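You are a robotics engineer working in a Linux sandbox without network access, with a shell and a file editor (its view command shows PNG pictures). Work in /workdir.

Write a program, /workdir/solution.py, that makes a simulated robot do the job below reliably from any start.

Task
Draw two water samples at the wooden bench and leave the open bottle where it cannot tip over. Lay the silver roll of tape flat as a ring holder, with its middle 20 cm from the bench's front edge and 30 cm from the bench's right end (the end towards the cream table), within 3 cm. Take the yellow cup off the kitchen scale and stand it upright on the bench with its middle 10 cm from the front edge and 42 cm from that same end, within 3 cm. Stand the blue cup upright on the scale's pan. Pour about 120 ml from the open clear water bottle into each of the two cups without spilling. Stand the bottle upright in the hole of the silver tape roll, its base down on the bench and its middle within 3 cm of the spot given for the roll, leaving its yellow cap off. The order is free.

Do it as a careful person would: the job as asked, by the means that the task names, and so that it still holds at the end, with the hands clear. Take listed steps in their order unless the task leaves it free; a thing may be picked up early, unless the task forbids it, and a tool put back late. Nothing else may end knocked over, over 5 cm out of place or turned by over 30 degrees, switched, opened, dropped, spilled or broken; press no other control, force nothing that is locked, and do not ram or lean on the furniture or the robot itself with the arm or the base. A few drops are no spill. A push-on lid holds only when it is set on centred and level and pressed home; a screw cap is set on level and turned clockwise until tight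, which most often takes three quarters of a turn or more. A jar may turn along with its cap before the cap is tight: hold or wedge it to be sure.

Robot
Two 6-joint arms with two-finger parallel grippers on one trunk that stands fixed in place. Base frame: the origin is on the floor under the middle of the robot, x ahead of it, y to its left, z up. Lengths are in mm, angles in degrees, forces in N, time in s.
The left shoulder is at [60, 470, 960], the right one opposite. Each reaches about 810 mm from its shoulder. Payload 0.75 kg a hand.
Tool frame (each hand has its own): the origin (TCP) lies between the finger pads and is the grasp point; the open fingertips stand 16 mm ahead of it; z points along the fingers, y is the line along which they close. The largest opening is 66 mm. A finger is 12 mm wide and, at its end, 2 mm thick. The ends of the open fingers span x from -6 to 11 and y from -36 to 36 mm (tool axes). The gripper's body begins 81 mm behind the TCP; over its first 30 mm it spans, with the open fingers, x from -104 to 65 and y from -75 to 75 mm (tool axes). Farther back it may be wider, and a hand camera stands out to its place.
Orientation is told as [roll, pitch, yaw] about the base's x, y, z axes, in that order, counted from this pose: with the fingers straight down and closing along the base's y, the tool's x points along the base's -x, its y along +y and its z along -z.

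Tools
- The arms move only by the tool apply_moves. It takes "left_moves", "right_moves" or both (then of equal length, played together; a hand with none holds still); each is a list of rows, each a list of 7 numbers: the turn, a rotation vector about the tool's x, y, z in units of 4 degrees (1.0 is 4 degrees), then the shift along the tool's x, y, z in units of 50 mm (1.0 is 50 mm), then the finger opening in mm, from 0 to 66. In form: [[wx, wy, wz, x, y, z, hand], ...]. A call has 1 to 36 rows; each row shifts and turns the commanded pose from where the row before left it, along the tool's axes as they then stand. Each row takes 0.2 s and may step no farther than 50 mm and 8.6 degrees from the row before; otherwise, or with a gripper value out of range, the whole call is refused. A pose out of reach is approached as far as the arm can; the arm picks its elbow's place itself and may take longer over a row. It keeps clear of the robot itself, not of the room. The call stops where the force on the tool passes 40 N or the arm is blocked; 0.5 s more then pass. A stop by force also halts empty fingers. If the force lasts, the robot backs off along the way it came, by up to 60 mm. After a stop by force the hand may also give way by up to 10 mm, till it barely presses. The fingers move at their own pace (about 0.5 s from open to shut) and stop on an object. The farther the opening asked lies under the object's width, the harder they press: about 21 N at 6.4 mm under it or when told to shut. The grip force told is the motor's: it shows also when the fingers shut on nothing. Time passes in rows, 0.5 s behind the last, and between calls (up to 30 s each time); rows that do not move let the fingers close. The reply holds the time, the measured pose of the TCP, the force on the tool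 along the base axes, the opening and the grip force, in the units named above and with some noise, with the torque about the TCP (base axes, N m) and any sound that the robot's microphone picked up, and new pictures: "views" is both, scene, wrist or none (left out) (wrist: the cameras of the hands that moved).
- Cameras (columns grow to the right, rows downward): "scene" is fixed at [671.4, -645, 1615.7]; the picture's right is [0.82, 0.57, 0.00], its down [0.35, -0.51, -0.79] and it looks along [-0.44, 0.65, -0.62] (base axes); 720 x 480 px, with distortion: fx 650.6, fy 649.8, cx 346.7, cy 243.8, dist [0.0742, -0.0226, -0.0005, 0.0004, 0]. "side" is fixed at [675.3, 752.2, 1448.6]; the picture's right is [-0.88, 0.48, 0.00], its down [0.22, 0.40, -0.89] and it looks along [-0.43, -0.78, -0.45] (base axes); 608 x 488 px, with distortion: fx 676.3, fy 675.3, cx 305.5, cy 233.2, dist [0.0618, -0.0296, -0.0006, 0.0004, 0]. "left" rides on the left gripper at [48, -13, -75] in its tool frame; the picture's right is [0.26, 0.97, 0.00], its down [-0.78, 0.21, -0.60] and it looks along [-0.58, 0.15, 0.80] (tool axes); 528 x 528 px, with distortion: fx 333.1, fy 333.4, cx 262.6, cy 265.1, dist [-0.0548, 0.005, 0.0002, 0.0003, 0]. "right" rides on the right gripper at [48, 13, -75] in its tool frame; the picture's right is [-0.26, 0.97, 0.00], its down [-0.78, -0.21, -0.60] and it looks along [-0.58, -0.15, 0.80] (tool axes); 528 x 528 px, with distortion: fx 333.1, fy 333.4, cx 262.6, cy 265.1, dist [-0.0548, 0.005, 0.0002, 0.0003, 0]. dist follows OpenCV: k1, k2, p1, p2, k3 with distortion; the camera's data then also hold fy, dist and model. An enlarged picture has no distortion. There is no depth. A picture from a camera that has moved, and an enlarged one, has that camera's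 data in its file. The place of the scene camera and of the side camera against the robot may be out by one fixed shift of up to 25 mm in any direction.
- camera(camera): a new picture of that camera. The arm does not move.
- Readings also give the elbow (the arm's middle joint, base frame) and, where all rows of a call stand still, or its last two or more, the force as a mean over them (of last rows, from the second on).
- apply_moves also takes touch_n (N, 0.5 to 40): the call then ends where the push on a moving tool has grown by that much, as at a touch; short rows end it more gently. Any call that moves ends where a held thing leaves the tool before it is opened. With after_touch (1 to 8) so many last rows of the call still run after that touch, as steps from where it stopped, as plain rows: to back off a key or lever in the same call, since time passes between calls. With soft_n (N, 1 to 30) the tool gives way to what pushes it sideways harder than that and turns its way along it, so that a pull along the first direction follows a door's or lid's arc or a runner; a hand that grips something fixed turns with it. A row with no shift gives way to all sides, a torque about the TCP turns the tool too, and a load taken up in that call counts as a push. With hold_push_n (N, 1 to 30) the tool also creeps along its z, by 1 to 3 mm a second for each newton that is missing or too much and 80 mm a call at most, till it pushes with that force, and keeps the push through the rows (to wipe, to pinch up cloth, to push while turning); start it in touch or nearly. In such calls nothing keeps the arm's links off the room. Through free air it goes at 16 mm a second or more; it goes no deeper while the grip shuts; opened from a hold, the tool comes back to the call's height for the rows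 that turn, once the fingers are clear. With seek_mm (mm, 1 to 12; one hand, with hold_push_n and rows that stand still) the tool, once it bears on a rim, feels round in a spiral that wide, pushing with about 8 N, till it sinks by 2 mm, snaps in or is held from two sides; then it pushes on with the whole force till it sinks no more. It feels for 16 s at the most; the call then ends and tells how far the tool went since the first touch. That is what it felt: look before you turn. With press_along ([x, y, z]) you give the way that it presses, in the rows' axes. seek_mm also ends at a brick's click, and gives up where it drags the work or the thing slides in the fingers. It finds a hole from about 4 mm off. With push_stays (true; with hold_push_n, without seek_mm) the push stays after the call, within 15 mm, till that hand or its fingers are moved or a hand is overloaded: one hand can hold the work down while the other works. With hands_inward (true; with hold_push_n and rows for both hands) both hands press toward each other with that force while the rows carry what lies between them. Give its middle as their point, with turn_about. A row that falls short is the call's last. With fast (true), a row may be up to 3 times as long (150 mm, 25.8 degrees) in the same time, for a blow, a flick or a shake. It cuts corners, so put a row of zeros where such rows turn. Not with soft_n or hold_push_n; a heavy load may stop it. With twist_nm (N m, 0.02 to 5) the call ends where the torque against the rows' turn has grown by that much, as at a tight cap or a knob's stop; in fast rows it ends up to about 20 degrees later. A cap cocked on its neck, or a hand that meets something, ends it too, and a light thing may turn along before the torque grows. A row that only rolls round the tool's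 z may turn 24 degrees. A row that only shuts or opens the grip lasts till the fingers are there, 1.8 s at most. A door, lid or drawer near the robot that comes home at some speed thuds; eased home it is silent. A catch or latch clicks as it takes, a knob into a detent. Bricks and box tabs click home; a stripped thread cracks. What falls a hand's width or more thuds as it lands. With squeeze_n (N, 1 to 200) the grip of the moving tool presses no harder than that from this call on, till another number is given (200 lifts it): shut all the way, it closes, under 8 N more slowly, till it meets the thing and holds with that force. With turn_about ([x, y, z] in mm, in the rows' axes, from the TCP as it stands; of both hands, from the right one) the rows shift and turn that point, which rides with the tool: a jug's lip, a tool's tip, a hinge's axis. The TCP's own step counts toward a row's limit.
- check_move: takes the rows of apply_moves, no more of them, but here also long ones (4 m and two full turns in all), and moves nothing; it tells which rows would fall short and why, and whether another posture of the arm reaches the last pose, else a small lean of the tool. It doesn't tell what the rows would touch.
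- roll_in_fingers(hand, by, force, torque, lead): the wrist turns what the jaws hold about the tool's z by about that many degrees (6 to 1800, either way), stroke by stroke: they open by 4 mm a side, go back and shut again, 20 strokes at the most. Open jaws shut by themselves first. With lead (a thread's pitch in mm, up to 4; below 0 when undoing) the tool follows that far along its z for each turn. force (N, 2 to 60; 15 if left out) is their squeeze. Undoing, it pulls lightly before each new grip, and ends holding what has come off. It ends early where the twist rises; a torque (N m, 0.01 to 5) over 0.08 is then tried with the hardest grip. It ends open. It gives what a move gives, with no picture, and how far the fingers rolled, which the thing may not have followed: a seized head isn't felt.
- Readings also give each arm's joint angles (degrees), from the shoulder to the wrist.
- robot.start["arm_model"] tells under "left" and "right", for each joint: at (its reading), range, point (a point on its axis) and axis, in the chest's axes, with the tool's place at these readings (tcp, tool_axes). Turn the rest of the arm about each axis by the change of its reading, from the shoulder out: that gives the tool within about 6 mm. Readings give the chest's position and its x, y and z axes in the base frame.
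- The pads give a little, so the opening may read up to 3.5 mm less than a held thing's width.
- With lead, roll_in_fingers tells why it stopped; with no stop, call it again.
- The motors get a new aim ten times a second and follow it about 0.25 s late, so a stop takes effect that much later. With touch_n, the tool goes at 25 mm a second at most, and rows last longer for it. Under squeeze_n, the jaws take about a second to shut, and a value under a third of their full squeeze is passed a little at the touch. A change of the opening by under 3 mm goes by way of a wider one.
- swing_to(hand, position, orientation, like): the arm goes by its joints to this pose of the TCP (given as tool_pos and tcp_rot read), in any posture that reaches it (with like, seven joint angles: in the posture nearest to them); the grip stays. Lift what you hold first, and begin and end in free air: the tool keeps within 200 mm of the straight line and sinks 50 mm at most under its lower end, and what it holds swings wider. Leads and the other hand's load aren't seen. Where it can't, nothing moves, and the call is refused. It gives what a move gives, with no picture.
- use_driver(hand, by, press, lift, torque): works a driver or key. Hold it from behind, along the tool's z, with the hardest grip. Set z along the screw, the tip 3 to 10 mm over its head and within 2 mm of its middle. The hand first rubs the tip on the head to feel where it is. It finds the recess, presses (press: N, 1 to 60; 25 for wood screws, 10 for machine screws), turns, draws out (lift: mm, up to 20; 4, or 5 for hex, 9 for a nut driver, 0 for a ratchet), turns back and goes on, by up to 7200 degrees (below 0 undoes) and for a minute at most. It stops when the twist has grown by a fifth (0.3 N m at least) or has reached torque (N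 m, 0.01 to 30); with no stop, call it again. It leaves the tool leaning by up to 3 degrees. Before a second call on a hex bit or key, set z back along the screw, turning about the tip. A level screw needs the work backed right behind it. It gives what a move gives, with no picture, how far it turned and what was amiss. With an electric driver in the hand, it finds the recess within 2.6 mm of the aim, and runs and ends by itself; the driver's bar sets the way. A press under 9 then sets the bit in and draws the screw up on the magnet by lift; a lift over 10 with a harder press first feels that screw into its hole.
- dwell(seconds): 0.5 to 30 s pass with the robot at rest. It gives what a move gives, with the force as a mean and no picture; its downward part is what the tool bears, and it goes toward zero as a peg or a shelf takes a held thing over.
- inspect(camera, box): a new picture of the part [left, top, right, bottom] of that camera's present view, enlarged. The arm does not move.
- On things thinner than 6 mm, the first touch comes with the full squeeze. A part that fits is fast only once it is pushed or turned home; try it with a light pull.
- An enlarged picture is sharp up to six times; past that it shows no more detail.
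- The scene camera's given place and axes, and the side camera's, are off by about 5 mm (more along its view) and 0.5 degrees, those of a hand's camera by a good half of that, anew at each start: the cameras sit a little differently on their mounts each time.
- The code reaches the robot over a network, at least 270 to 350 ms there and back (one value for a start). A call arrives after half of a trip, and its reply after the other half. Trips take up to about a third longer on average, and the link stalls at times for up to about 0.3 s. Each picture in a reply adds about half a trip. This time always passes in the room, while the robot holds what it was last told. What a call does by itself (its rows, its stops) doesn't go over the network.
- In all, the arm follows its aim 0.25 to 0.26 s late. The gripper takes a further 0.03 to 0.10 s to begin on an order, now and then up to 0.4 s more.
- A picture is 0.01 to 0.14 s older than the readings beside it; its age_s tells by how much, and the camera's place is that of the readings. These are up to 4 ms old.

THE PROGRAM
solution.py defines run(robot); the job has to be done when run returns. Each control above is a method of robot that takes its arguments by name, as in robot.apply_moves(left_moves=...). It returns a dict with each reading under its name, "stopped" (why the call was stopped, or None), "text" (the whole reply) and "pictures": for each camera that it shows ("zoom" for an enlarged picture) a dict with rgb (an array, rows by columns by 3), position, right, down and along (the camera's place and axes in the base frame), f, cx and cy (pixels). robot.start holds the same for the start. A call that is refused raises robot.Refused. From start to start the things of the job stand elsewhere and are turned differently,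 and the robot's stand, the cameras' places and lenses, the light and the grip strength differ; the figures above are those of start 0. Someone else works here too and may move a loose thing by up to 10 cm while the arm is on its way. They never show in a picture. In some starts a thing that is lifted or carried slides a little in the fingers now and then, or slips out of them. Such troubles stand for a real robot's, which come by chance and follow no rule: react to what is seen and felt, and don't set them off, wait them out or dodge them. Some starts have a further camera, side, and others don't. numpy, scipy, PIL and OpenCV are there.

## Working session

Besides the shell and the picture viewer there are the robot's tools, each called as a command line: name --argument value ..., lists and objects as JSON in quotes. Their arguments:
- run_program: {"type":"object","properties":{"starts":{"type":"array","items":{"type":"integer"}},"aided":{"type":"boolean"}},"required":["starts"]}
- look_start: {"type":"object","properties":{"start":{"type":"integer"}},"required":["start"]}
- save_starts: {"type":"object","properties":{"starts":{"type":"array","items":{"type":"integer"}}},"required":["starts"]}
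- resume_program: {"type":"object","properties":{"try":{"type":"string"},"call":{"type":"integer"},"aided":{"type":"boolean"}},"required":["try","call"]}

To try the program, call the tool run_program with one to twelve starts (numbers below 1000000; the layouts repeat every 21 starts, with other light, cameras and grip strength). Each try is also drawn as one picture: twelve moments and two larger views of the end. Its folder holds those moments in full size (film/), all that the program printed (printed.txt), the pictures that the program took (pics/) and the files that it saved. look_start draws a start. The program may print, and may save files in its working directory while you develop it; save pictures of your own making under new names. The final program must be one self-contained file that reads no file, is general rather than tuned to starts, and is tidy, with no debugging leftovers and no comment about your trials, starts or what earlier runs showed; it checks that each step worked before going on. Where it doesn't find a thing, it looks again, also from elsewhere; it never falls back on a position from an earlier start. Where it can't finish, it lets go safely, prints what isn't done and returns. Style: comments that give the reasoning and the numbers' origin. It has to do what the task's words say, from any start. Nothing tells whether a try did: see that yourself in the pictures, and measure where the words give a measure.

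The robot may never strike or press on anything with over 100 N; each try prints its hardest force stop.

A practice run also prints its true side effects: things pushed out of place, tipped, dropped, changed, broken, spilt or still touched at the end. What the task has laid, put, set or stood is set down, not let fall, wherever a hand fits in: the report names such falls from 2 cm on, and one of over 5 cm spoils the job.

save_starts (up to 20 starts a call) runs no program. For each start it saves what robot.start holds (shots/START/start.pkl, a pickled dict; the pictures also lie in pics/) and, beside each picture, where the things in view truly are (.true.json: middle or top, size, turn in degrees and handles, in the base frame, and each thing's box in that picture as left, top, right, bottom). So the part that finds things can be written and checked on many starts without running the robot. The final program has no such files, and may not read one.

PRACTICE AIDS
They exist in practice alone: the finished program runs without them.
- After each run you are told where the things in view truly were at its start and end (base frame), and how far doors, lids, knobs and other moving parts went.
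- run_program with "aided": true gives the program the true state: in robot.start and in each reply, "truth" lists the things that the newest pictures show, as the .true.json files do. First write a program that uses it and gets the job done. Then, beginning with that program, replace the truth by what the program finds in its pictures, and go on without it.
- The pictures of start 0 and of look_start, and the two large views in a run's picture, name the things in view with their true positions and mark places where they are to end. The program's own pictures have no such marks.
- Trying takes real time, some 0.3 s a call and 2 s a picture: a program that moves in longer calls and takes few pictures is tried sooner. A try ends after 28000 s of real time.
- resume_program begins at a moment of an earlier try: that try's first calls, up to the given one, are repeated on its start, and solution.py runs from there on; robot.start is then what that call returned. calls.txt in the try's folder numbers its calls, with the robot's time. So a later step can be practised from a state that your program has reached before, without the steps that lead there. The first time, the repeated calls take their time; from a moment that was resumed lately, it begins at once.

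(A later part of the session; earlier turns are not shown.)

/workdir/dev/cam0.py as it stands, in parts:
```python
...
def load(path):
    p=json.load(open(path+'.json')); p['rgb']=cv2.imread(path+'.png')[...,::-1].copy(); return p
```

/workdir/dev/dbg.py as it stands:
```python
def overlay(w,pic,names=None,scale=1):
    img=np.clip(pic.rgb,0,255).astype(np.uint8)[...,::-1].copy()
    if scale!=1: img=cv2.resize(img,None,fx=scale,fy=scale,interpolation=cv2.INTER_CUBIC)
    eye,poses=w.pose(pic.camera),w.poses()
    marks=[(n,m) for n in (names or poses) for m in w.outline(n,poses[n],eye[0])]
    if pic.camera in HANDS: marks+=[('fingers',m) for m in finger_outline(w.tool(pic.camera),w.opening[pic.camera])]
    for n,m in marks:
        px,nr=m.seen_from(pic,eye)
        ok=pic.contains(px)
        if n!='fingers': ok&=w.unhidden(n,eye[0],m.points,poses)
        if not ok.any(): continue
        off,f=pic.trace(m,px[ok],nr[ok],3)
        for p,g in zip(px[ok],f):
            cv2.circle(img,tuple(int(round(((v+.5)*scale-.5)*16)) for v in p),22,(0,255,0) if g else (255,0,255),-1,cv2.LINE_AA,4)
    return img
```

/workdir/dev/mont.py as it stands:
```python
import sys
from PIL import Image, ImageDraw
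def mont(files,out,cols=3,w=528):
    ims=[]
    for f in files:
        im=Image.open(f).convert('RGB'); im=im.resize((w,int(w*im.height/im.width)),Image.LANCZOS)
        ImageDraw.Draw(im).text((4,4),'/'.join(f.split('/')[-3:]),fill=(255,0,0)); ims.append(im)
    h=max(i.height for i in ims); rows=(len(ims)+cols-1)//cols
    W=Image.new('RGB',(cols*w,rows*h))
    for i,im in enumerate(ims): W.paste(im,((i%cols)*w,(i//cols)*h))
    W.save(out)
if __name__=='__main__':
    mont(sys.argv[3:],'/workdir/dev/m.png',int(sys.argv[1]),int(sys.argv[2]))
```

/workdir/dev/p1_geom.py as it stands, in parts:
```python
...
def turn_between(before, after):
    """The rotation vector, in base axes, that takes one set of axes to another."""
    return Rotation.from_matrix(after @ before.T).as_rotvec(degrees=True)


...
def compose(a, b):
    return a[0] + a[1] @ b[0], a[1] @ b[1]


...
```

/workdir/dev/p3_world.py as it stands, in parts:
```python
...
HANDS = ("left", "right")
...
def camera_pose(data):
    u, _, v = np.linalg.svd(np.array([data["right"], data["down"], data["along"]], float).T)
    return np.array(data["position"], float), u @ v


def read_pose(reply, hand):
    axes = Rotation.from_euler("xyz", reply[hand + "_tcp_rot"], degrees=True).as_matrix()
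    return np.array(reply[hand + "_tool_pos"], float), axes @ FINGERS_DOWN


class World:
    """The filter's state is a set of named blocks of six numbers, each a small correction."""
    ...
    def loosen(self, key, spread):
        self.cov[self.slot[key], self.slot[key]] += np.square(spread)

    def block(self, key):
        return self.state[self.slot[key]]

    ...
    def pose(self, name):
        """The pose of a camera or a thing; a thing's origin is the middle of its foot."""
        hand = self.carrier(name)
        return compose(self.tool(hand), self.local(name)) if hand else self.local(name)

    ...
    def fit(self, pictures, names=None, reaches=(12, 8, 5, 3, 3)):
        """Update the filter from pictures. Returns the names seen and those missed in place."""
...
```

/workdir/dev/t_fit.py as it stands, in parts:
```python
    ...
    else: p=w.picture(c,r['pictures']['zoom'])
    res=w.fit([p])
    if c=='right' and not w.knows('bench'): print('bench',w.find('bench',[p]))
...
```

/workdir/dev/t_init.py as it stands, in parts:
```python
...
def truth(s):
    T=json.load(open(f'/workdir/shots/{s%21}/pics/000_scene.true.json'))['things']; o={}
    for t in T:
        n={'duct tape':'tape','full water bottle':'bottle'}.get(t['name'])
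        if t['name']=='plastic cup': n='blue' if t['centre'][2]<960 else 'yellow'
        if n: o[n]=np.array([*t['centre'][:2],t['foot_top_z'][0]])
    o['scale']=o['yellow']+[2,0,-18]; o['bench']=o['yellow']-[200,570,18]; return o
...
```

View /workdir/dev/m.png

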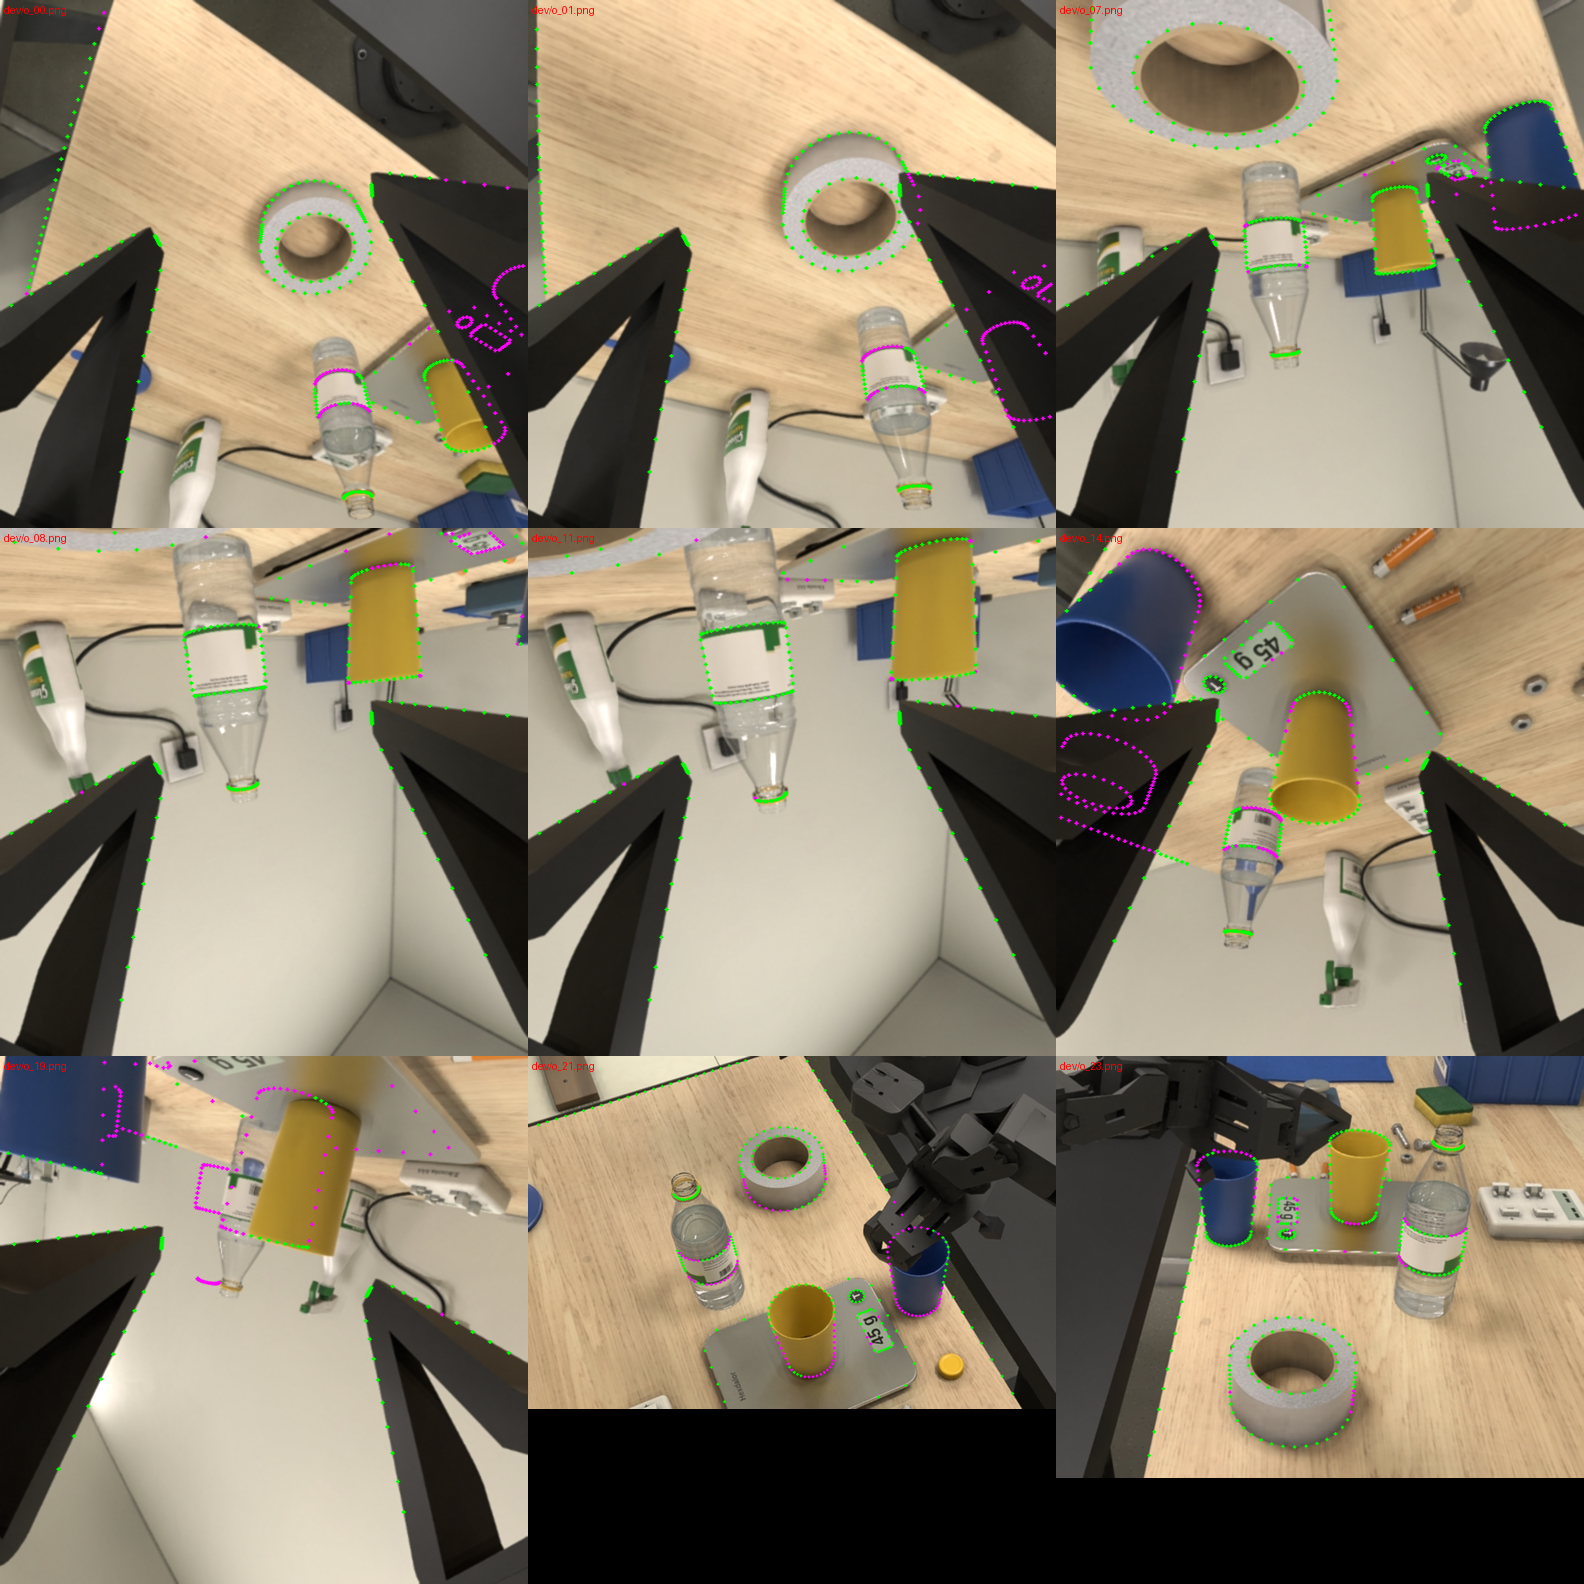

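```bash
cd /workdir/dev; cat ../runs/005_start2/printed.txt | head; cat > t_x.py <<'E'
exec(open('t_init.py').read().split("if __name__")[0]+open('dbg.py').read())
for s in (2,4,5):
  st=pickle.load(open(f'/workdir/shots/{s}/start.pkl','rb'))
  log=pickle.load(open(f'/workdir/runs/005_start{s}/log.pkl','rb'))
  w=World(st)
  for i,r in enumerate(log):
    c=r['hand']
    if c in HANDS and (s==2 or i>16):
        a=compose(read_pose(r,c),w.anchor[c]); b=camera_pose(r['pictures'][c])
        print(s,i,b[0]-a[0],turn_between(a[1],b[1]),r[c+'_joint angles'],r[c+'_ft_force'],r['stopped'],r['pictures'][c].get('age_s'))
E
python3 t_x.py; python3 t_fit.py 4 | grep -E "^(1[2-9]|2|left|right)"; python3 t_fit.py 5 | grep -E "^(1[2-9]|2|left|right)"
```

```text
2 0 [ 0.6 -0.9 -0.2] [-0.   0.1  0. ] [22.5, -17.2, 0.0, 85.5, 0.0, 113.0, -19.6] [10.2, 5.5, 11.6] None 0.024
2 1 [0.3 0.3 0.1] [ 0.1  0.  -0.1] [23.9, -23.9, 0.0, 103.3, 1.7, 92.1, -11.4] [9.1, 3.0, 9.9] None 0.021
2 2 [ 1.2 -0.2  1.1] [-0.1  0.2 -0.1] [36.2, -8.2, 0.0, 72.5, 0.1, 116.1, -0.2] [-10.9, -8.2, -14.8] None 0.017
2 3 [ 2.  -0.4 -0.3] [ 0.5 -0.3  0.2] [35.0, -2.7, 0.0, 67.9, 4.2, 102.0, -15.7] [-11.8, -7.0, -13.0] None 0.015
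2 4 [-0.1 -0.1 -0.3] [-0.   0.  -0.1] [34.8, -2.7, 0.0, 67.8, 4.5, 101.4, 43.8] [-4.6, -4.0, -4.8] None 0.017
2 5 [1.3 0.2 0.3] [-0. -0. -0.] [34.8, -2.7, 0.0, 67.8, 4.4, 101.4, -75.7] [-1.9, -1.7, -1.1] None 0.035
2 6 [-0.6 -0.9 -1.1] [ 0.   0.  -0.1] [27.3, -31.4, 0.0, 116.9, 15.4, 69.9, -33.0] [8.3, 5.0, 7.9] None 0.04
2 7 [ 0.4 -0.6 -0.8] [ 0.2  0.  -0.2] [20.5, -38.6, 0.0, 137.1, 34.4, 42.6, -47.8] [9.2, 4.1, 6.0] None 0.046
2 8 [ 0.3 -0.6 -1.4] [0.  0.1 0. ] [23.8, -32.0, 0.0, 152.6, -57.9, -25.4, 48.7] [0.6, 1.9, 5.3] None 0.04
2 9 [-0.1 -0.4 -0.5] [0.  0.  0.2] [36.4, -34.0, 0.0, 153.8, -0.3, -18.9, -79.8] [12.8, 8.7, -1.1] None 0.035
2 10 [ 0.  -0.3 -0.7] [ 0.2  0.1 -0.1] [36.6, -34.1, 0.0, 153.9, 1.0, -18.7, -41.2] [6.6, 3.6, 2.6] None 0.028
2 11 [-0.2  0.5 -0.1] [0.7 0.1 0.3] [38.5, -21.3, 0.0, 153.0, 0.7, -30.4, -1.2] [-8.4, -7.9, 0.9] None 0.035
2 12 [-0.9 -0.2  0.2] [-0.  -0.1 -0.2] [58.9, 11.1, 0.0, 48.3, 0.1, 121.2, -0.1] [-9.8, 16.4, -19.2] None 0.047
2 13 [-0.4  0.1 -0.5] [-0.1 -0.2  0. ] [54.6, -0.4, 0.0, 82.4, -0.2, 85.3, 0.1] [10.0, -15.1, 8.8] None 0.029
2 14 [ 0.2 -0.1 -0.7] [ 0.  -0.1  0. ] [51.6, 1.5, 0.0, 82.9, 0.1, 76.0, 0.2] [1.2, -2.2, 7.3] None 0.044
2 15 [-0.3  0.4 -0.5] [ 0.1 -0.  -0.1] [51.6, 1.6, 0.0, 83.0, 0.1, 75.7, -49.9] [1.8, -4.2, 7.7] None 0.017
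2 16 [-0.1 -0.   0.1] [ 0.1 -0.   0. ] [51.6, 1.7, 0.0, 83.1, 0.2, 75.7, 49.5] [-0.8, 0.2, 2.8] None 0.037
2 17 [-0.9  0.2 -0.6] [-0.  -0.1 -0.1] [58.5, -21.2, 0.0, 121.4, -0.3, 41.7, 0.9] [9.1, -10.7, 5.1] None 0.019
2 18 [-0.2  0.4 -0.2] [ 0.  -0.1  0.1] [61.6, -21.6, 0.0, 140.5, -0.1, 2.9, 0.0] [6.6, -11.5, 1.4] None 0.024
2 19 [ 0.6  0.5 -0.3] [-0.1 -0.3  0. ] [48.1, -16.3, 0.0, 142.1, -1.9, -15.4, 1.9] [0.6, -0.2, 7.1] None 0.031
2 20 [-1.  -0.3  0.4] [ 0.2 -0.1 -0.1] [50.7, 9.4, 0.0, 60.9, 6.2, 81.2, -11.5] [-11.4, 16.0, -14.5] None 0.041
4 17 [-0.9  0.5 -0.8] [-0.  -0.1 -0.2] [53.7, -29.7, 0.0, 127.6, 0.2, 43.9, 0.1] [7.8, -9.1, 4.7] None 0.038
4 18 [-0.7  0.3 -0.1] [-0.1  0.  -0. ] [57.2, -31.6, 0.0, 147.2, -1.1, 6.2, 1.1] [6.2, -10.8, 0.7] None 0.022
4 19 [ 0.9  0.6 -0.7] [ 0.1 -0.2  0.5] [42.9, -24.1, 0.0, 148.4, -1.9, -13.9, 1.7] [-0.1, 0.7, 6.9] None 0.033
4 20 [-0.5  0.2  0.5] [-0.   0.1 -0. ] [46.5, 0.7, 0.0, 72.1, 6.4, 78.5, -12.3] [-8.9, 11.1, -12.0] None 0.033
5 17 [-0.   0.  -0.7] [ 0.   0.  -0.1] [41.0, -30.4, 0.0, 127.9, 0.1, 44.4, 0.1] [8.3, -6.1, 4.6] None 0.128
5 18 [-0.6 -0.2 -0.6] [-0.3 -0.1 -0.1] [44.9, -33.6, 0.0, 148.4, 0.8, 7.1, -1.0] [9.0, -9.0, 2.0] None 0.112
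5 19 [ 0.6 -0.2  0.1] [-0.1  0.  -0. ] [32.1, -22.0, 0.0, 147.6, -2.2, -14.5, 2.0] [-8.5, 5.8, 1.8] None 0.111
5 20 [ 0.  -0.9 -0. ] [-0.   0.1  0. ] [37.3, 0.9, 0.0, 71.9, 6.5, 78.5, -12.4] [-11.0, 9.4, -11.2] None 0.125
2 right (['tape', 'yellow', 'bottle'], []) 18.8s tape[-0.8  6.4] yellow[-2.4  7.7] blue[-2.2  6. ] bottle[-1.6  7.2] scale[-2.7  7.3]
12 left (['yellow', 'bottle', 'scale'], []) 35.8s tape[4.2 5.5] yellow[1.8 6.6] blue[2.  4.5] bottle[2.8 6.7] scale[1.9 6.3]
13 left (['yellow', 'bottle', 'scale'], []) 36.4s tape[4.2 5.6] yellow[1.9 6.8] blue[1.9 4.7] bottle[2.8 6.8] scale[2.  6.4]
14 left (['yellow', 'bottle', 'scale'], []) 36.9s tape[4.5 5.6] yellow[2.3 6.7] blue[2.3 4.7] bottle[3.2 6.7] scale[2.4 6.3]
15 left (['tape', 'yellow', 'bottle', 'scale'], []) 37.4s tape[4.4 5.5] yellow[2.1 6.7] blue[2.2 4.7] bottle[3.  6.6] scale[2.2 6.4]
16 left (['scale'], ['yellow']) 38.2s tape[4.4 5.5] yellow[2.1 6.7] blue[2.2 4.7] bottle[3.  6.6] scale[2.2 6.4]
17 left (['yellow', 'blue', 'bottle', 'scale'], []) 38.7s tape[4.3 6.1] yellow[1.9 7.3] blue[2.  5.4] bottle[2.9 7.2] scale[2. 7.]
18 left (['tape', 'yellow', 'blue', 'bottle', 'scale'], []) 39.3s tape[4.1 5.9] yellow[1.5 7.2] blue[1.6 5.3] bottle[2.5 7.1] scale[1.7 6.9]
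19 left (['yellow', 'bottle', 'scale'], []) 39.8s tape[4.1 5.4] yellow[1.5 6.7] blue[1.6 4.8] bottle[2.5 6.6] scale[1.6 6.4]
20 left (['tape', 'yellow', 'bottle', 'scale'], []) 40.3s tape[4.  5.3] yellow[1.4 6.6] blue[1.6 4.6] bottle[2.5 6.5] scale[1.6 6.3]
21 scene (['tape', 'yellow', 'blue', 'bottle', 'scale'], []) 40.7s tape[4.  5.2] yellow[1.4 6.6] blue[1.6 4.6] bottle[2.5 6.4] scale[1.6 6.3]
22 scene (['bottle'], []) 41.0s tape[4.  5.2] yellow[1.4 6.6] blue[1.6 4.6] bottle[2.5 6.4] scale[1.6 6.3]
23 side (['tape', 'yellow', 'blue', 'bottle', 'scale'], []) 41.4s tape[4.  5.3] yellow[1.4 6.6] blue[1.6 4.6] bottle[2.5 6.4] scale[1.6 6.3]
24 side (['tape', 'yellow', 'blue', 'bottle', 'scale'], []) 41.9s tape[4.  5.3] yellow[1.4 6.6] blue[1.7 4.6] bottle[2.4 6.5] scale[1.6 6.2]
left [ 1.3 -2.5  3.  -0.1 -0.  -0.1] [ 0.7  0.2 -0.2 -3.6  0.7  1.2]
right [-1.7  1.7 -2.3 -0.   0.2  0. ] [ 0.  -0.2  0.2  2.1 -2.7 -1.9]
2 right (['tape', 'yellow', 'bottle'], []) 21.5s tape[-7.  -5.8] yellow[-6.2 -5.2] blue[-6.6 -4.1] bottle[-6.2 -4.9] scale[-6.1 -5.1] bench[-4.  -6.1]
12 left (['yellow', 'bottle', 'scale'], []) 28.1s tape[-3.1 -1.2] yellow[-1.5 -1.6] blue[-1.9 -1.4] bottle[-2.5 -1.6] scale[-1.5 -2. ] bench[-2.4  1.2]
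13 left (['yellow', 'bottle', 'scale'], []) 28.6s tape[-1.6 -1.4] yellow[ 0.9 -2.1] blue[ 0.3 -1.4] bottle[-0.6 -2.4] scale[ 1.  -2.5] bench[-1.9  1.3]
14 left (['yellow', 'bottle', 'scale'], []) 29.2s tape[-0.4 -1.3] yellow[ 2.7 -2.3] blue[ 2.  -1.3] bottle[ 0.8 -2.7] scale[ 2.8 -2.6] bench[-1.4  1.6]
15 left (['tape', 'yellow', 'bottle', 'scale', 'bench'], []) 29.7s tape[-0.5 -1.4] yellow[ 2.4 -2.1] blue[ 1.8 -1.2] bottle[ 0.5 -2.8] scale[ 2.4 -2.4] bench[-0.6  1.9]
16 left (['scale'], ['yellow']) 30.4s tape[-0.5 -1.3] yellow[ 2.4 -2.1] blue[ 1.8 -1.2] bottle[ 0.5 -2.8] scale[ 2.4 -2.4] bench[-0.6  1.9]
17 left (['yellow', 'bottle', 'scale'], []) 30.9s tape[-0.4 -1.7] yellow[ 2.6 -2.6] blue[ 2.  -1.5] bottle[ 0.7 -3.2] scale[ 2.7 -2.9] bench[-0.6  1.5]
18 left (['tape', 'yellow', 'blue', 'bottle', 'scale'], []) 31.4s tape[-1.3 -1.6] yellow[ 1.1 -2.2] blue[ 0.6 -1.4] bottle[-0.5 -2.7] scale[ 1.2 -2.5] bench[-1.   1.4]
19 left ([], ['yellow', 'bottle']) 32.3s tape[-1.4 -1.6] yellow[ 1.1 -2.2] blue[ 0.6 -1.4] bottle[-0.5 -2.7] scale[ 1.1 -2.5] bench[-1.   1.4]
20 left (['tape', 'bottle'], ['yellow']) 33.2s tape[-1.2 -1.8] yellow[ 1.4 -2.5] blue[ 0.8 -1.6] bottle[-0.3 -3. ] scale[ 1.4 -2.7] bench[-0.9  1.3]
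21 scene (['tape', 'yellow', 'bottle', 'scale', 'bench'], []) 33.8s tape[-1.2 -1.8] yellow[ 1.3 -2.4] blue[ 0.8 -1.5] bottle[-0.3 -2.9] scale[ 1.3 -2.6] bench[-1.3  0.7]
22 scene (['tape', 'bottle', 'bench'], []) 34.2s tape[-1.2 -1.8] yellow[ 1.3 -2.5] blue[ 0.8 -1.5] bottle[-0.3 -3. ] scale[ 1.3 -2.7] bench[-1.8  0.6]
23 side (['tape', 'yellow', 'blue', 'bottle', 'scale'], []) 34.8s tape[-1.2 -1.6] yellow[ 1.3 -2.4] blue[ 0.8 -1.5] bottle[-0.3 -2.9] scale[ 1.3 -2.6] bench[-1.6  0.8]
24 side (['yellow', 'blue', 'bottle', 'scale'], []) 35.3s tape[-1.2 -1.6] yellow[ 1.3 -2.4] blue[ 0.8 -1.5] bottle[-0.3 -2.9] scale[ 1.4 -2.6] bench[-1.6  0.8]
left [-1.9 -1.4  0.6 -0.  -0.1 -0.4] [ 1.6 -0.3  0.3 -1.9 -2.4  2.1]
right [-0.7 -4.1 -0.5  0.3  0.2  0.2] [-0.8  0.3 -0.1  1.1  1.2  1.5]
```

```bash
cd /workdir/dev; cat cal4.py | head -60; python3 - <<'E'
import pickle
d=pickle.load(open('cal3.pkl','rb'))
print(type(d), list(d.keys())[:80] if isinstance(d,dict) else len(d))
E
```

```text
from v1 import *
import pickle,lib0
from lib0 import rz,ry,rx,SH,SG,A1,L1,L2,L3
from scipy.optimize import least_squares
np.set_printoptions(precision=2,suppress=True,linewidth=200)
out=pickle.load(open('cal3.pkl','rb'))
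def joints(h,q):
    s=SG[h]; ax=[];pt=[]; R=np.eye(3); p=SH[h]
    ax.append(UP);pt.append(p); R=rz(s*q[0]); ax.append(R[:,1]);pt.append(p)
    p=p+R@ry(q[1]+A1)@[0,0,L1]; ax.append(R[:,1]);pt.append(p); R=R@ry(q[1]+q[3]); p=p+R@[0,0,L2]
    ax.append(R[:,2]);pt.append(p); R=R@rz(s*q[4]); ax.append(R[:,1]);pt.append(p); R=R@ry(q[5]); ax.append(R[:,2]);pt.append(p); R=R@rz(s*q[6])
    return np.array(ax),np.array(pt),p+R@[0,0,L3],R
def basis(o):
    h=o['h']; ax,pt,tcp,R=joints(h,o['r'][h+'_joint angles']); c=o['p']; k=np.pi/180
    col=lambda a,p: np.r_[np.cross(a,c-p)*k,a]
    B={}
    B['joint']=[col(a,p) for a,p in zip(ax,pt)]
    B['camrot']=[col(R[:,i],c) for i in range(3)]
    B['tcprot']=[col(R[:,i],tcp) for i in range(3)]
    B['campos']=[np.r_[R[:,i],0,0,0] for i in range(3)]
    B['basetilt']=[col(np.eye(3)[i],SH[h]) for i in range(2)]
    B['basepos']=[np.r_[np.eye(3)[i],0,0,0] for i in range(3)]
    ms=[(.8,(pt[1]+pt[2])/2,1),(.8,(pt[2]+pt[3])/2,2),(.9,pt[3]+R[:,2]*80,5)]
    tau=[sum(np.cross(p-pt[j],[0,0,-9.81*m])@ax[j]/1000 for m,p,l in ms if l>=j) for j in range(6)]
    B['sag']=[B['joint'][j]*tau[j] for j in (1,2,4)]
    B['lash']=[B['joint'][j]*np.tanh(tau[j]/.05) for j in (1,2,4)]
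    q=np.radians(np.array(o['r'][h+'_joint angles'])[[0,1,3,4,5,6]])
    B['gain']=[B['joint'][j]*(q[j]-[.7,-.2,1.8,0,1,0][j]) for j in range(6)]
    return B
PR=dict(joint=3,camrot=.3,tcprot=3,campos=3,basetilt=.5,basepos=3,sag=.5,lash=.5,gain=1)
for use in (['tcprot','campos'],['joint','camrot','campos'],['joint','camrot','campos','sag'],['joint','camrot','campos','gain'],['joint','camrot','campos','basetilt','basepos'],['joint','tcprot','campos'],['joint','tcprot','campos','sag'],['joint','tcprot','campos','sag','basetilt','basepos']):
    print(use); tot=[];ee=[]
    for s in (2,4,5):
        for h in ('right','left'):
            O=[o for o in out if o['s']==s and o['h']==h and not(o['i']==19 and s!=4)]
            A=[np.array(sum((basis(o)[k] for k in use),[])).T for o in O]; pr=np.hstack([[PR[k]]*len(basis(O[0])[k]) for k in use])
            W=[np.linalg.inv(np.linalg.inv(o['H']/2+1e-6*np.eye(6))+np.diag([.7]*3+[.15]*3)**2) for o in O]
            z=np.linalg.solve(np.diag(1/pr**2.)+sum(a.T@w@a for a,w in zip(A,W)),sum(a.T@w@o['x'] for a,w,o in zip(A,W,O)))
            E=np.array([o['x']-a@z for a,o in zip(A,O)]); chi=np.mean([e@w@e for e,w in zip(E,W)])/6; tot.append(chi); ee.append(E)
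            if len(use)>=3 and use[-1] in('sag',): print('  ',s,h,z,round(chi,2))
    print('   chi',np.array(tot),'rms',np.sqrt((np.vstack(ee)**2).mean(0)))
<class 'list'> 75
```

```bash
cd /workdir/dev; cat > t_x.py <<'E'
exec(open('t_init.py').read().split("if __name__")[0]+open('dbg.py').read())
out=pickle.load(open('cal3.pkl','rb'))
for o in out:
    if o['h']=='left' and o['i']>=17: print(o['s'],o['i'],o['x'],[k for k in o])
for s in (2,4,5):
  log=pickle.load(open(f'/workdir/runs/005_start{s}/log.pkl','rb'))
  for i in (18,19,20): cv2.imwrite(f'o_r{s}_{i}.png',log[i]['pictures']['left']['rgb'][...,::-1])
  print(truth(s)['blue'],log[19]['left_tool_pos'],log[19]['cmd'][0],log[19]['left_tcp_rot'])
E
python3 t_x.py; cd ..; python3 dev/mont.py 3 400 dev/o_r*.png
```

```text
2 17 [-6.9 -7.6 -2.9 -0.6 -3.5 -0.6] ['s', 'i', 'h', 'x', 'H', 'p', 'R', 'r']
2 18 [-6.2 -3.8  0.6 -1.2 -2.  -1.9] ['s', 'i', 'h', 'x', 'H', 'p', 'R', 'r']
2 19 [-42.9 -44.    0.   -0.9  -1.8   2.9] ['s', 'i', 'h', 'x', 'H', 'p', 'R', 'r']
2 20 [-8.2 -7.8 -1.1  0.1 -3.6  0.8] ['s', 'i', 'h', 'x', 'H', 'p', 'R', 'r']
4 17 [ 1.  -4.5 -3.9  2.3 -2.1 -0.4] ['s', 'i', 'h', 'x', 'H', 'p', 'R', 'r']
4 18 [-1.2 -6.6 -3.1  1.9 -1.4 -1.9] ['s', 'i', 'h', 'x', 'H', 'p', 'R', 'r']
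4 19 [ -2.5 -11.   -4.1   2.   -1.1  -2.8] ['s', 'i', 'h', 'x', 'H', 'p', 'R', 'r']
4 20 [-1.6 -3.4 -4.5  2.5 -1.9  1.3] ['s', 'i', 'h', 'x', 'H', 'p', 'R', 'r']
5 17 [-3.7 -9.1  3.6 -1.1 -2.1  0.8] ['s', 'i', 'h', 'x', 'H', 'p', 'R', 'r']
5 18 [-6.  -8.9  5.1 -2.  -1.3 -0.5] ['s', 'i', 'h', 'x', 'H', 'p', 'R', 'r']
5 19 [-33.2 -45.6   4.4  -2.7  -0.8   2.5] ['s', 'i', 'h', 'x', 'H', 'p', 'R', 'r']
5 20 [-2.7 -7.5 -0.7 -1.1 -2.4  1.5] ['s', 'i', 'h', 'x', 'H', 'p', 'R', 'r']
[290. -10. 900.] [327.7, 168.3, 1019.8] [ 330.  170. 1020.] [-0.8, -69.7, -47.8]
[290.  40. 900.] [327.8, 219.3, 1019.7] [ 330.  220. 1020.] [-0.2, -69.6, -43.2]
[340.  78. 900.] [375.0, 270.2, 1013.7] [ 380.  270. 1020.] [-0.2, -68.9, -32.4]
```

View /workdir/dev/m.png

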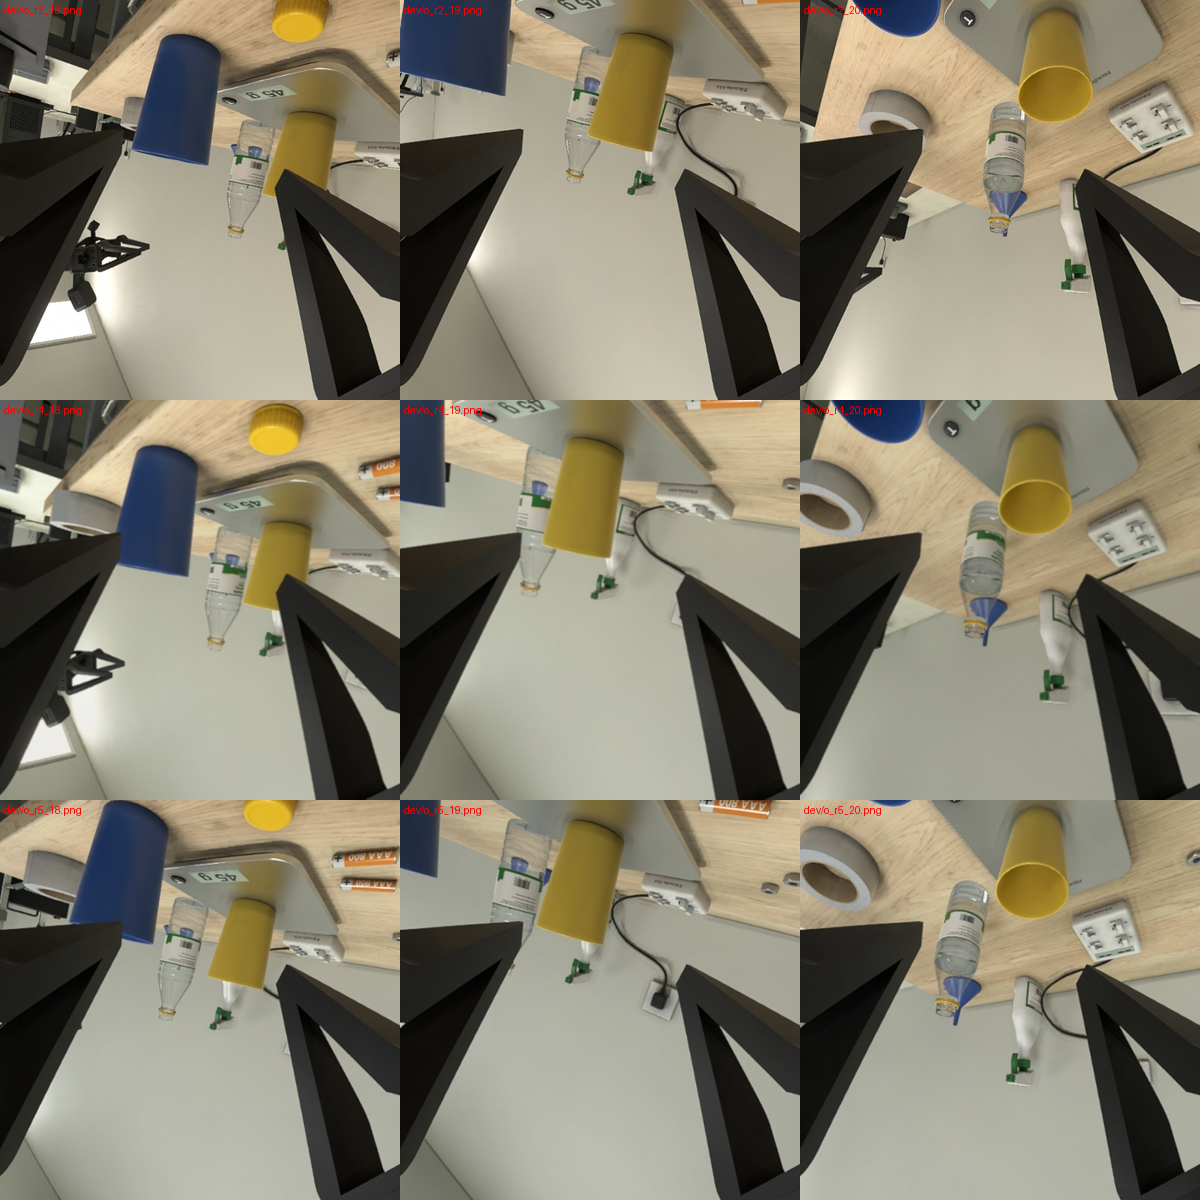

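```bash
cd /workdir/dev; sed -i "s/    res=w.fit(\[p\])/    cv2.imwrite(f'o_pre{s}_{i:02d}.png',overlay(w,p)); i==19 and pickle.dump((w,p),open(f'w19_{s}.pkl','wb')); res=w.fit([p])/" t_fit.py; python3 t_fit.py 2 >/dev/null & python3 t_fit.py 5 > /dev/null; wait; cd ..; python3 dev/mont.py 3 528 dev/o_pre2_14.png dev/o_pre2_18.png dev/o_pre2_19.png dev/o_pre5_16.png dev/o_pre5_19.png dev/o_pre5_20.png
```

```text
(no output)
```

View /workdir/dev/m.png

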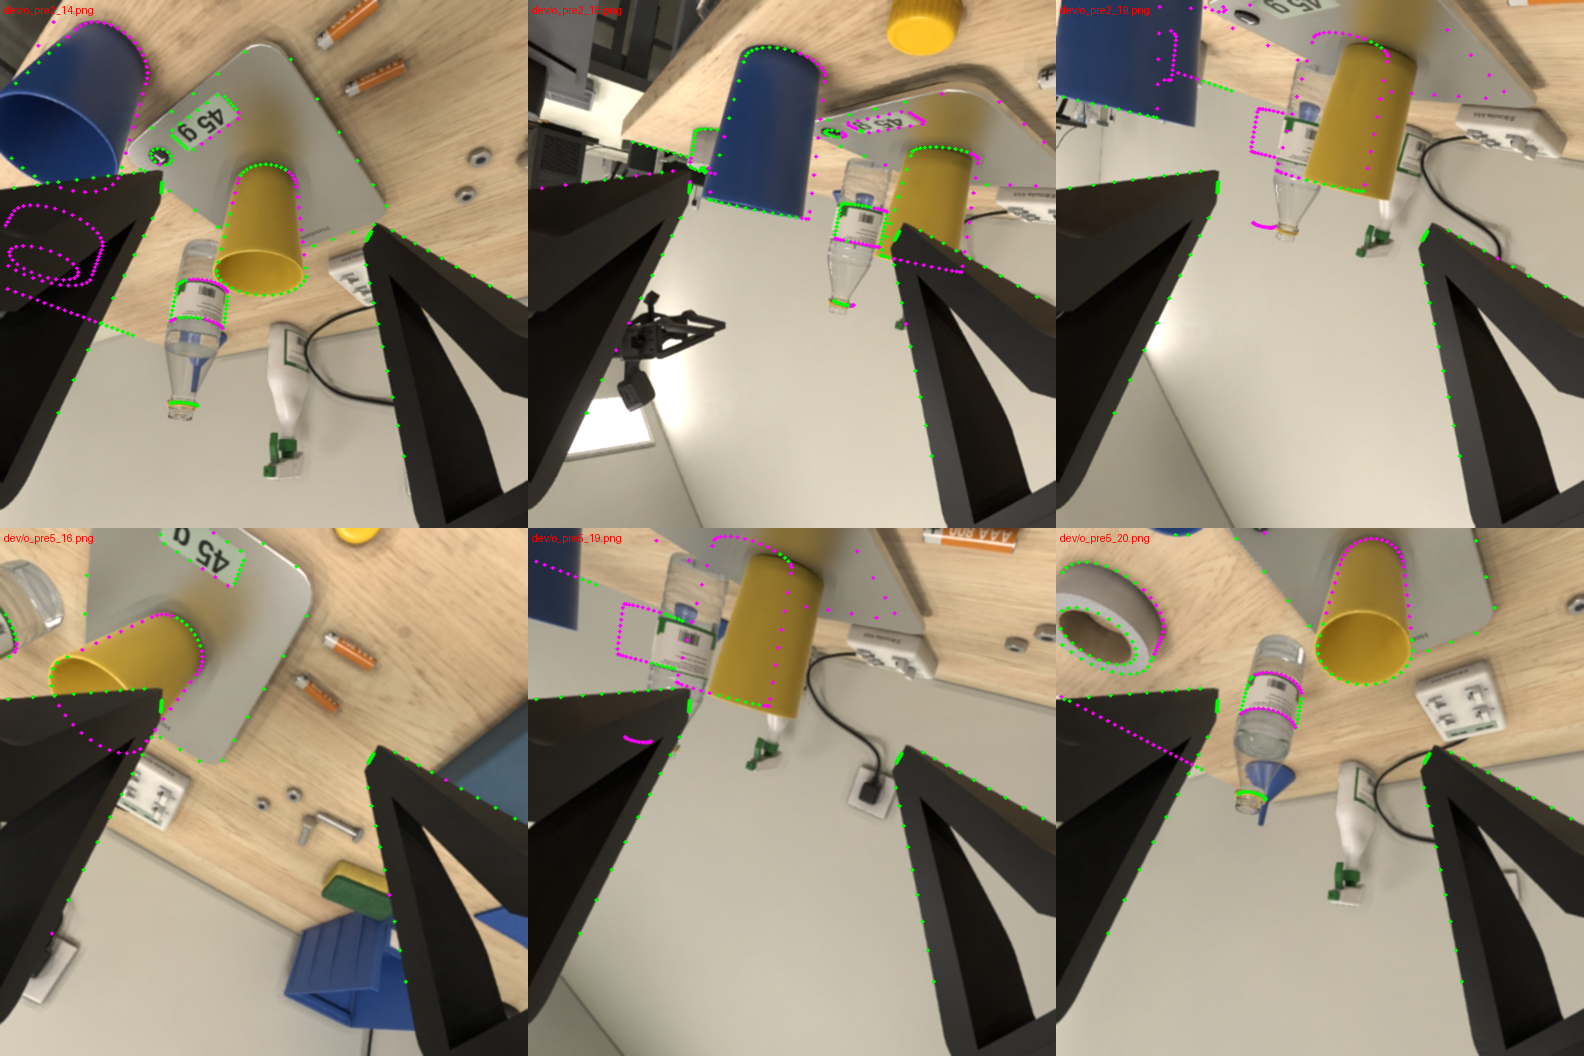

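```bash
cd /workdir/dev; cat > t_x.py <<'E'
exec(open('t_init.py').read().split("if __name__")[0]+open('dbg.py').read())
np.set_printoptions(precision=2)
for s in (2,5):
    w,p=pickle.load(open(f'w19_{s}.pkl','rb'))
    w.aim_camera=lambda p:None
    a=w.pose('left')
    w.state[w.slot['left','play'][0]]+=2.2
    w.loosen(('left','play'),[1]*6); w.loosen(('left','base'),[5]*3+[1]*3)
    print(w.fit([p],reaches=(20,12,12,8,8,5,3,3)),w.block(('left','play')),w.block(('left','base')))
    b=w.pose('left'); print(b[0]-a[0],turn_between(a[1],b[1]), a[0])
    cv2.imwrite(f'o_x{s}.png',overlay(w,p))
E
python3 t_x.py; cd ..;  python3 dev/mont.py 2 528 dev/o_x2.png dev/o_x5.png; sed -n 36,44p runs/005_start2/calls.txt; sed -n 36,44p runs/005_start4/calls.txt; sed -n 36,44p runs/005_start5/calls.txt; ls runs/005_start2/pics | tail -14
```

```text
(['yellow', 'bottle', 'scale'], []) [ 2.33  0.07  0.01 -0.52 -0.01 -0.06] [ 4.77  3.67 -0.54 -0.43  0.59 -0.33]
[-6.33 -3.85 -0.4 ] [-0.23  0.46 -3.2 ] [ 249.8   217.16 1000.95]
(['yellow', 'bottle'], []) [ 2.71  0.05  0.13 -0.32  0.    0.17] [ 3.41  5.6   1.33 -0.87  0.77 -0.52]
[-5.84 -5.6  -1.36] [-0.61  0.9  -3.44] [ 289.07  295.07 1001.7 ]
36 44.3 s swing_to
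37 44.6 s camera
38 46.6 s swing_to
39 47.0 s camera
40 48.6 s swing_to
41 48.9 s camera
42 52.0 s swing_to
43 52.4 s camera
44 52.9 s inspect
36 43.5 s swing_to
37 43.8 s camera
38 45.7 s swing_to
39 46.0 s camera
40 47.6 s swing_to
41 47.9 s camera
42 50.9 s swing_to
43 51.1 s camera
44 51.6 s inspect
36 45.5 s swing_to
37 45.8 s camera
38 47.8 s swing_to
39 48.2 s camera
40 49.9 s swing_to
41 50.3 s camera
42 53.4 s swing_to
43 53.8 s camera
44 54.3 s inspect
046_left.json
046_left.png
048_left.json
048_left.png
051_left.json
051_left.png
052_zoom.json
052_zoom.png
053_zoom.json
053_zoom.png
054_zoom.json
054_zoom.png
055_zoom.json
055_zoom.png
```

View /workdir/dev/m.png

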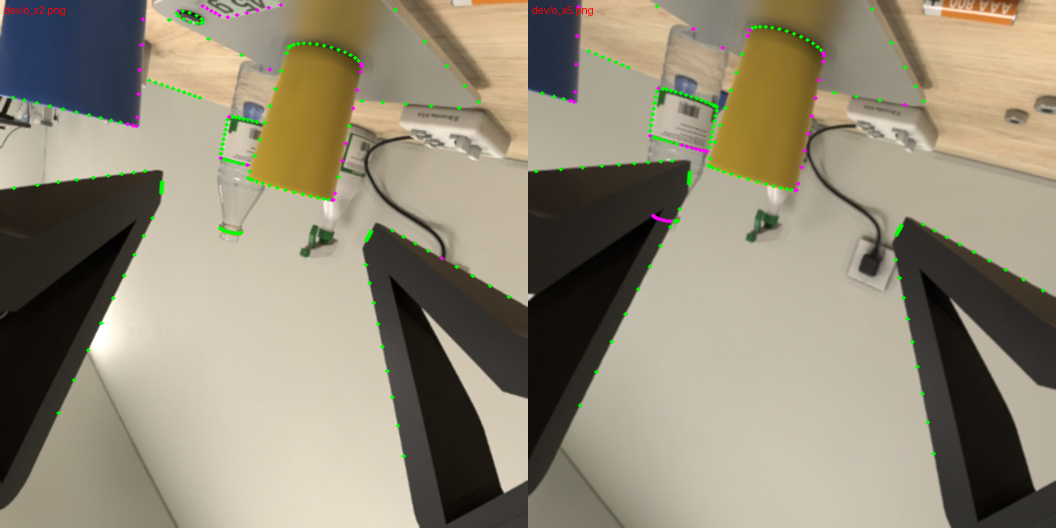

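```bash
cd /workdir; cp solution.py dev/probe_cal.py; python3 - <<'E'
s=open('solution.py').read().split('def run(robot)')[0]
s+='''
def run(robot):
    log=[]; h='left'
    def pic(r,tag):
        r=dict(r,pictures=robot.camera(camera=h)['pictures']); r['hand']=h; r['tag']=tag; log.append(r)
    pic(robot.start,'first')
    pic(robot.dwell(seconds=1),'dwell')
    pic(robot.apply_moves(left_moves=[[0,0,0,0,0,0,66]]*3),'still')
    pic(robot.apply_moves(left_moves=[[0,0,0,0,0,-.2,66]]*2+[[0,0,0,0,0,0,66]]*3),'back')
    pic(robot.apply_moves(left_moves=[[0,0,0,0,.2,0,66]]*2+[[0,0,0,0,0,0,66]]*3),'y+')
    pic(robot.apply_moves(left_moves=[[0,0,0,0,-.2,0,66]]*2+[[0,0,0,0,0,0,66]]*3),'y-')
    pic(robot.apply_moves(left_moves=[[0,0,1,0,0,0,66]]*3+[[0,0,0,0,0,0,66]]*3),'roll+')
    pic(robot.apply_moves(left_moves=[[0,0,-1,0,0,0,66]]*6+[[0,0,0,0,0,0,66]]*3),'roll-')
    pic(robot.apply_moves(left_moves=[[0,0,1,0,0,0,66]]*3+[[0,0,0,0,0,0,66]]*3),'roll0')
    pickle.dump(log,open('log.pkl','wb'))
'''
open('solution.py','w').write(s)
E
```

```text
(no output)
```

resume_program --try "005_start2" --call 40

```text
start 2: the program ran to its end; ended at 67 s after 17 calls; force stops 0; side effects: none; picture: runs/006_start2/film.png
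truly, at the start (base frame, mm): duct tape middle [371.0, -276.0, 924.0], turned -105.0 degrees; side bench top top [573.0, 200.0, 900.0], turned -90.0 degrees; plastic cup middle [448.0, 20.0, 968.0], turned -90.0 degrees; plastic cup middle [290.0, -10.0, 950.0], turned -90.0 degrees; kitchen scale pan top [468.0, 20.0, 918.0], turned -90.0 degrees; full water bottle middle [515.0, -131.0, 1006.0], turned 85.0 degrees; force gauge power button middle [313.0, 341.0, 942.0], slid to -0.0 (shut 0.0, open 2.0); force gauge anvil middle [406.0, 322.0, 961.0], slid to -0.0 (shut 0.0, open 12.0); force gauge zero button middle [317.0, 291.0, 942.0], slid to -0.0 (shut 0.0, open 2.0); force gauge middle [370.0, 320.0, 924.0], turned -86.0 degrees; microfibre cloth middle [391.0, 649.0, 903.0]; kitchen scale tare button middle [364.0, -35.0, 919.0], slid to -0.0 (shut 0.0, open 2.0); bolt middle [540.0, 260.0, 909.0], turned -80.0 degrees; sponge middle [620.0, 359.0, 916.0]; rechargeable cell middle [371.0, 145.0, 905.0], turned -86.0 degrees; rechargeable cell middle [416.0, 145.0, 905.0], turned -97.0 degrees
truly, at the end (base frame, mm): duct tape middle [371.0, -276.0, 924.0], turned -105.0 degrees; side bench top top [573.0, 200.0, 900.0], turned -90.0 degrees; plastic cup middle [448.0, 20.0, 968.0], turned -90.0 degrees; plastic cup middle [290.0, -10.0, 950.0], turned -90.0 degrees; kitchen scale pan top [468.0, 20.0, 918.0], turned -90.0 degrees; full water bottle middle [515.0, -131.0, 1006.0], turned 85.0 degrees; rechargeable cell middle [371.0, 145.0, 905.0], turned -86.0 degrees; lid middle [300.0, 100.0, 906.0], turned -90.0 degrees; force gauge zero button middle [317.0, 291.0, 942.0], slid to -0.0 (shut 0.0, open 2.0); rechargeable cell middle [416.0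, 145.0, 905.0], turned -97.0 degrees; force gauge power button middle [313.0, 341.0, 942.0], slid to -0.0 (shut 0.0, open 2.0); force gauge middle [370.0, 320.0, 924.0], turned -86.0 degrees; force gauge anvil middle [406.0, 322.0, 961.0], slid to -0.0 (shut 0.0, open 12.0); kitchen scale middle [450.0, 20.0, 909.0], turned -90.0 degrees; kitchen scale tare button middle [364.0, -35.0, 919.0], slid to -0.0 (shut 0.0, open 2.0); nut middle [540.0, 195.0, 904.0], turned -30.0 degrees
truly, parts that move: force gauge power button slides from 0 (shut) to 2 (open) mm: -0 at the start, -0 to -0 on the way, -0 at the end; force gauge anvil slides from 0 (shut) to 12 (open) mm: -0 at the start, -0 to -0 on the way, -0 at the end; force gauge zero button slides from 0 (shut) to 2 (open) mm: -0 at the start, -0 to -0 on the way, -0 at the end; kitchen scale tare button slides from 0 (shut) to 2 (open) mm: -0 at the start, -0 to -0 on the way, -0 at the end; spray bottle trigger turns from 0 (shut) to 20 (open) degrees: -0 at the start, -0 to -0 on the way, -0 at the end
```

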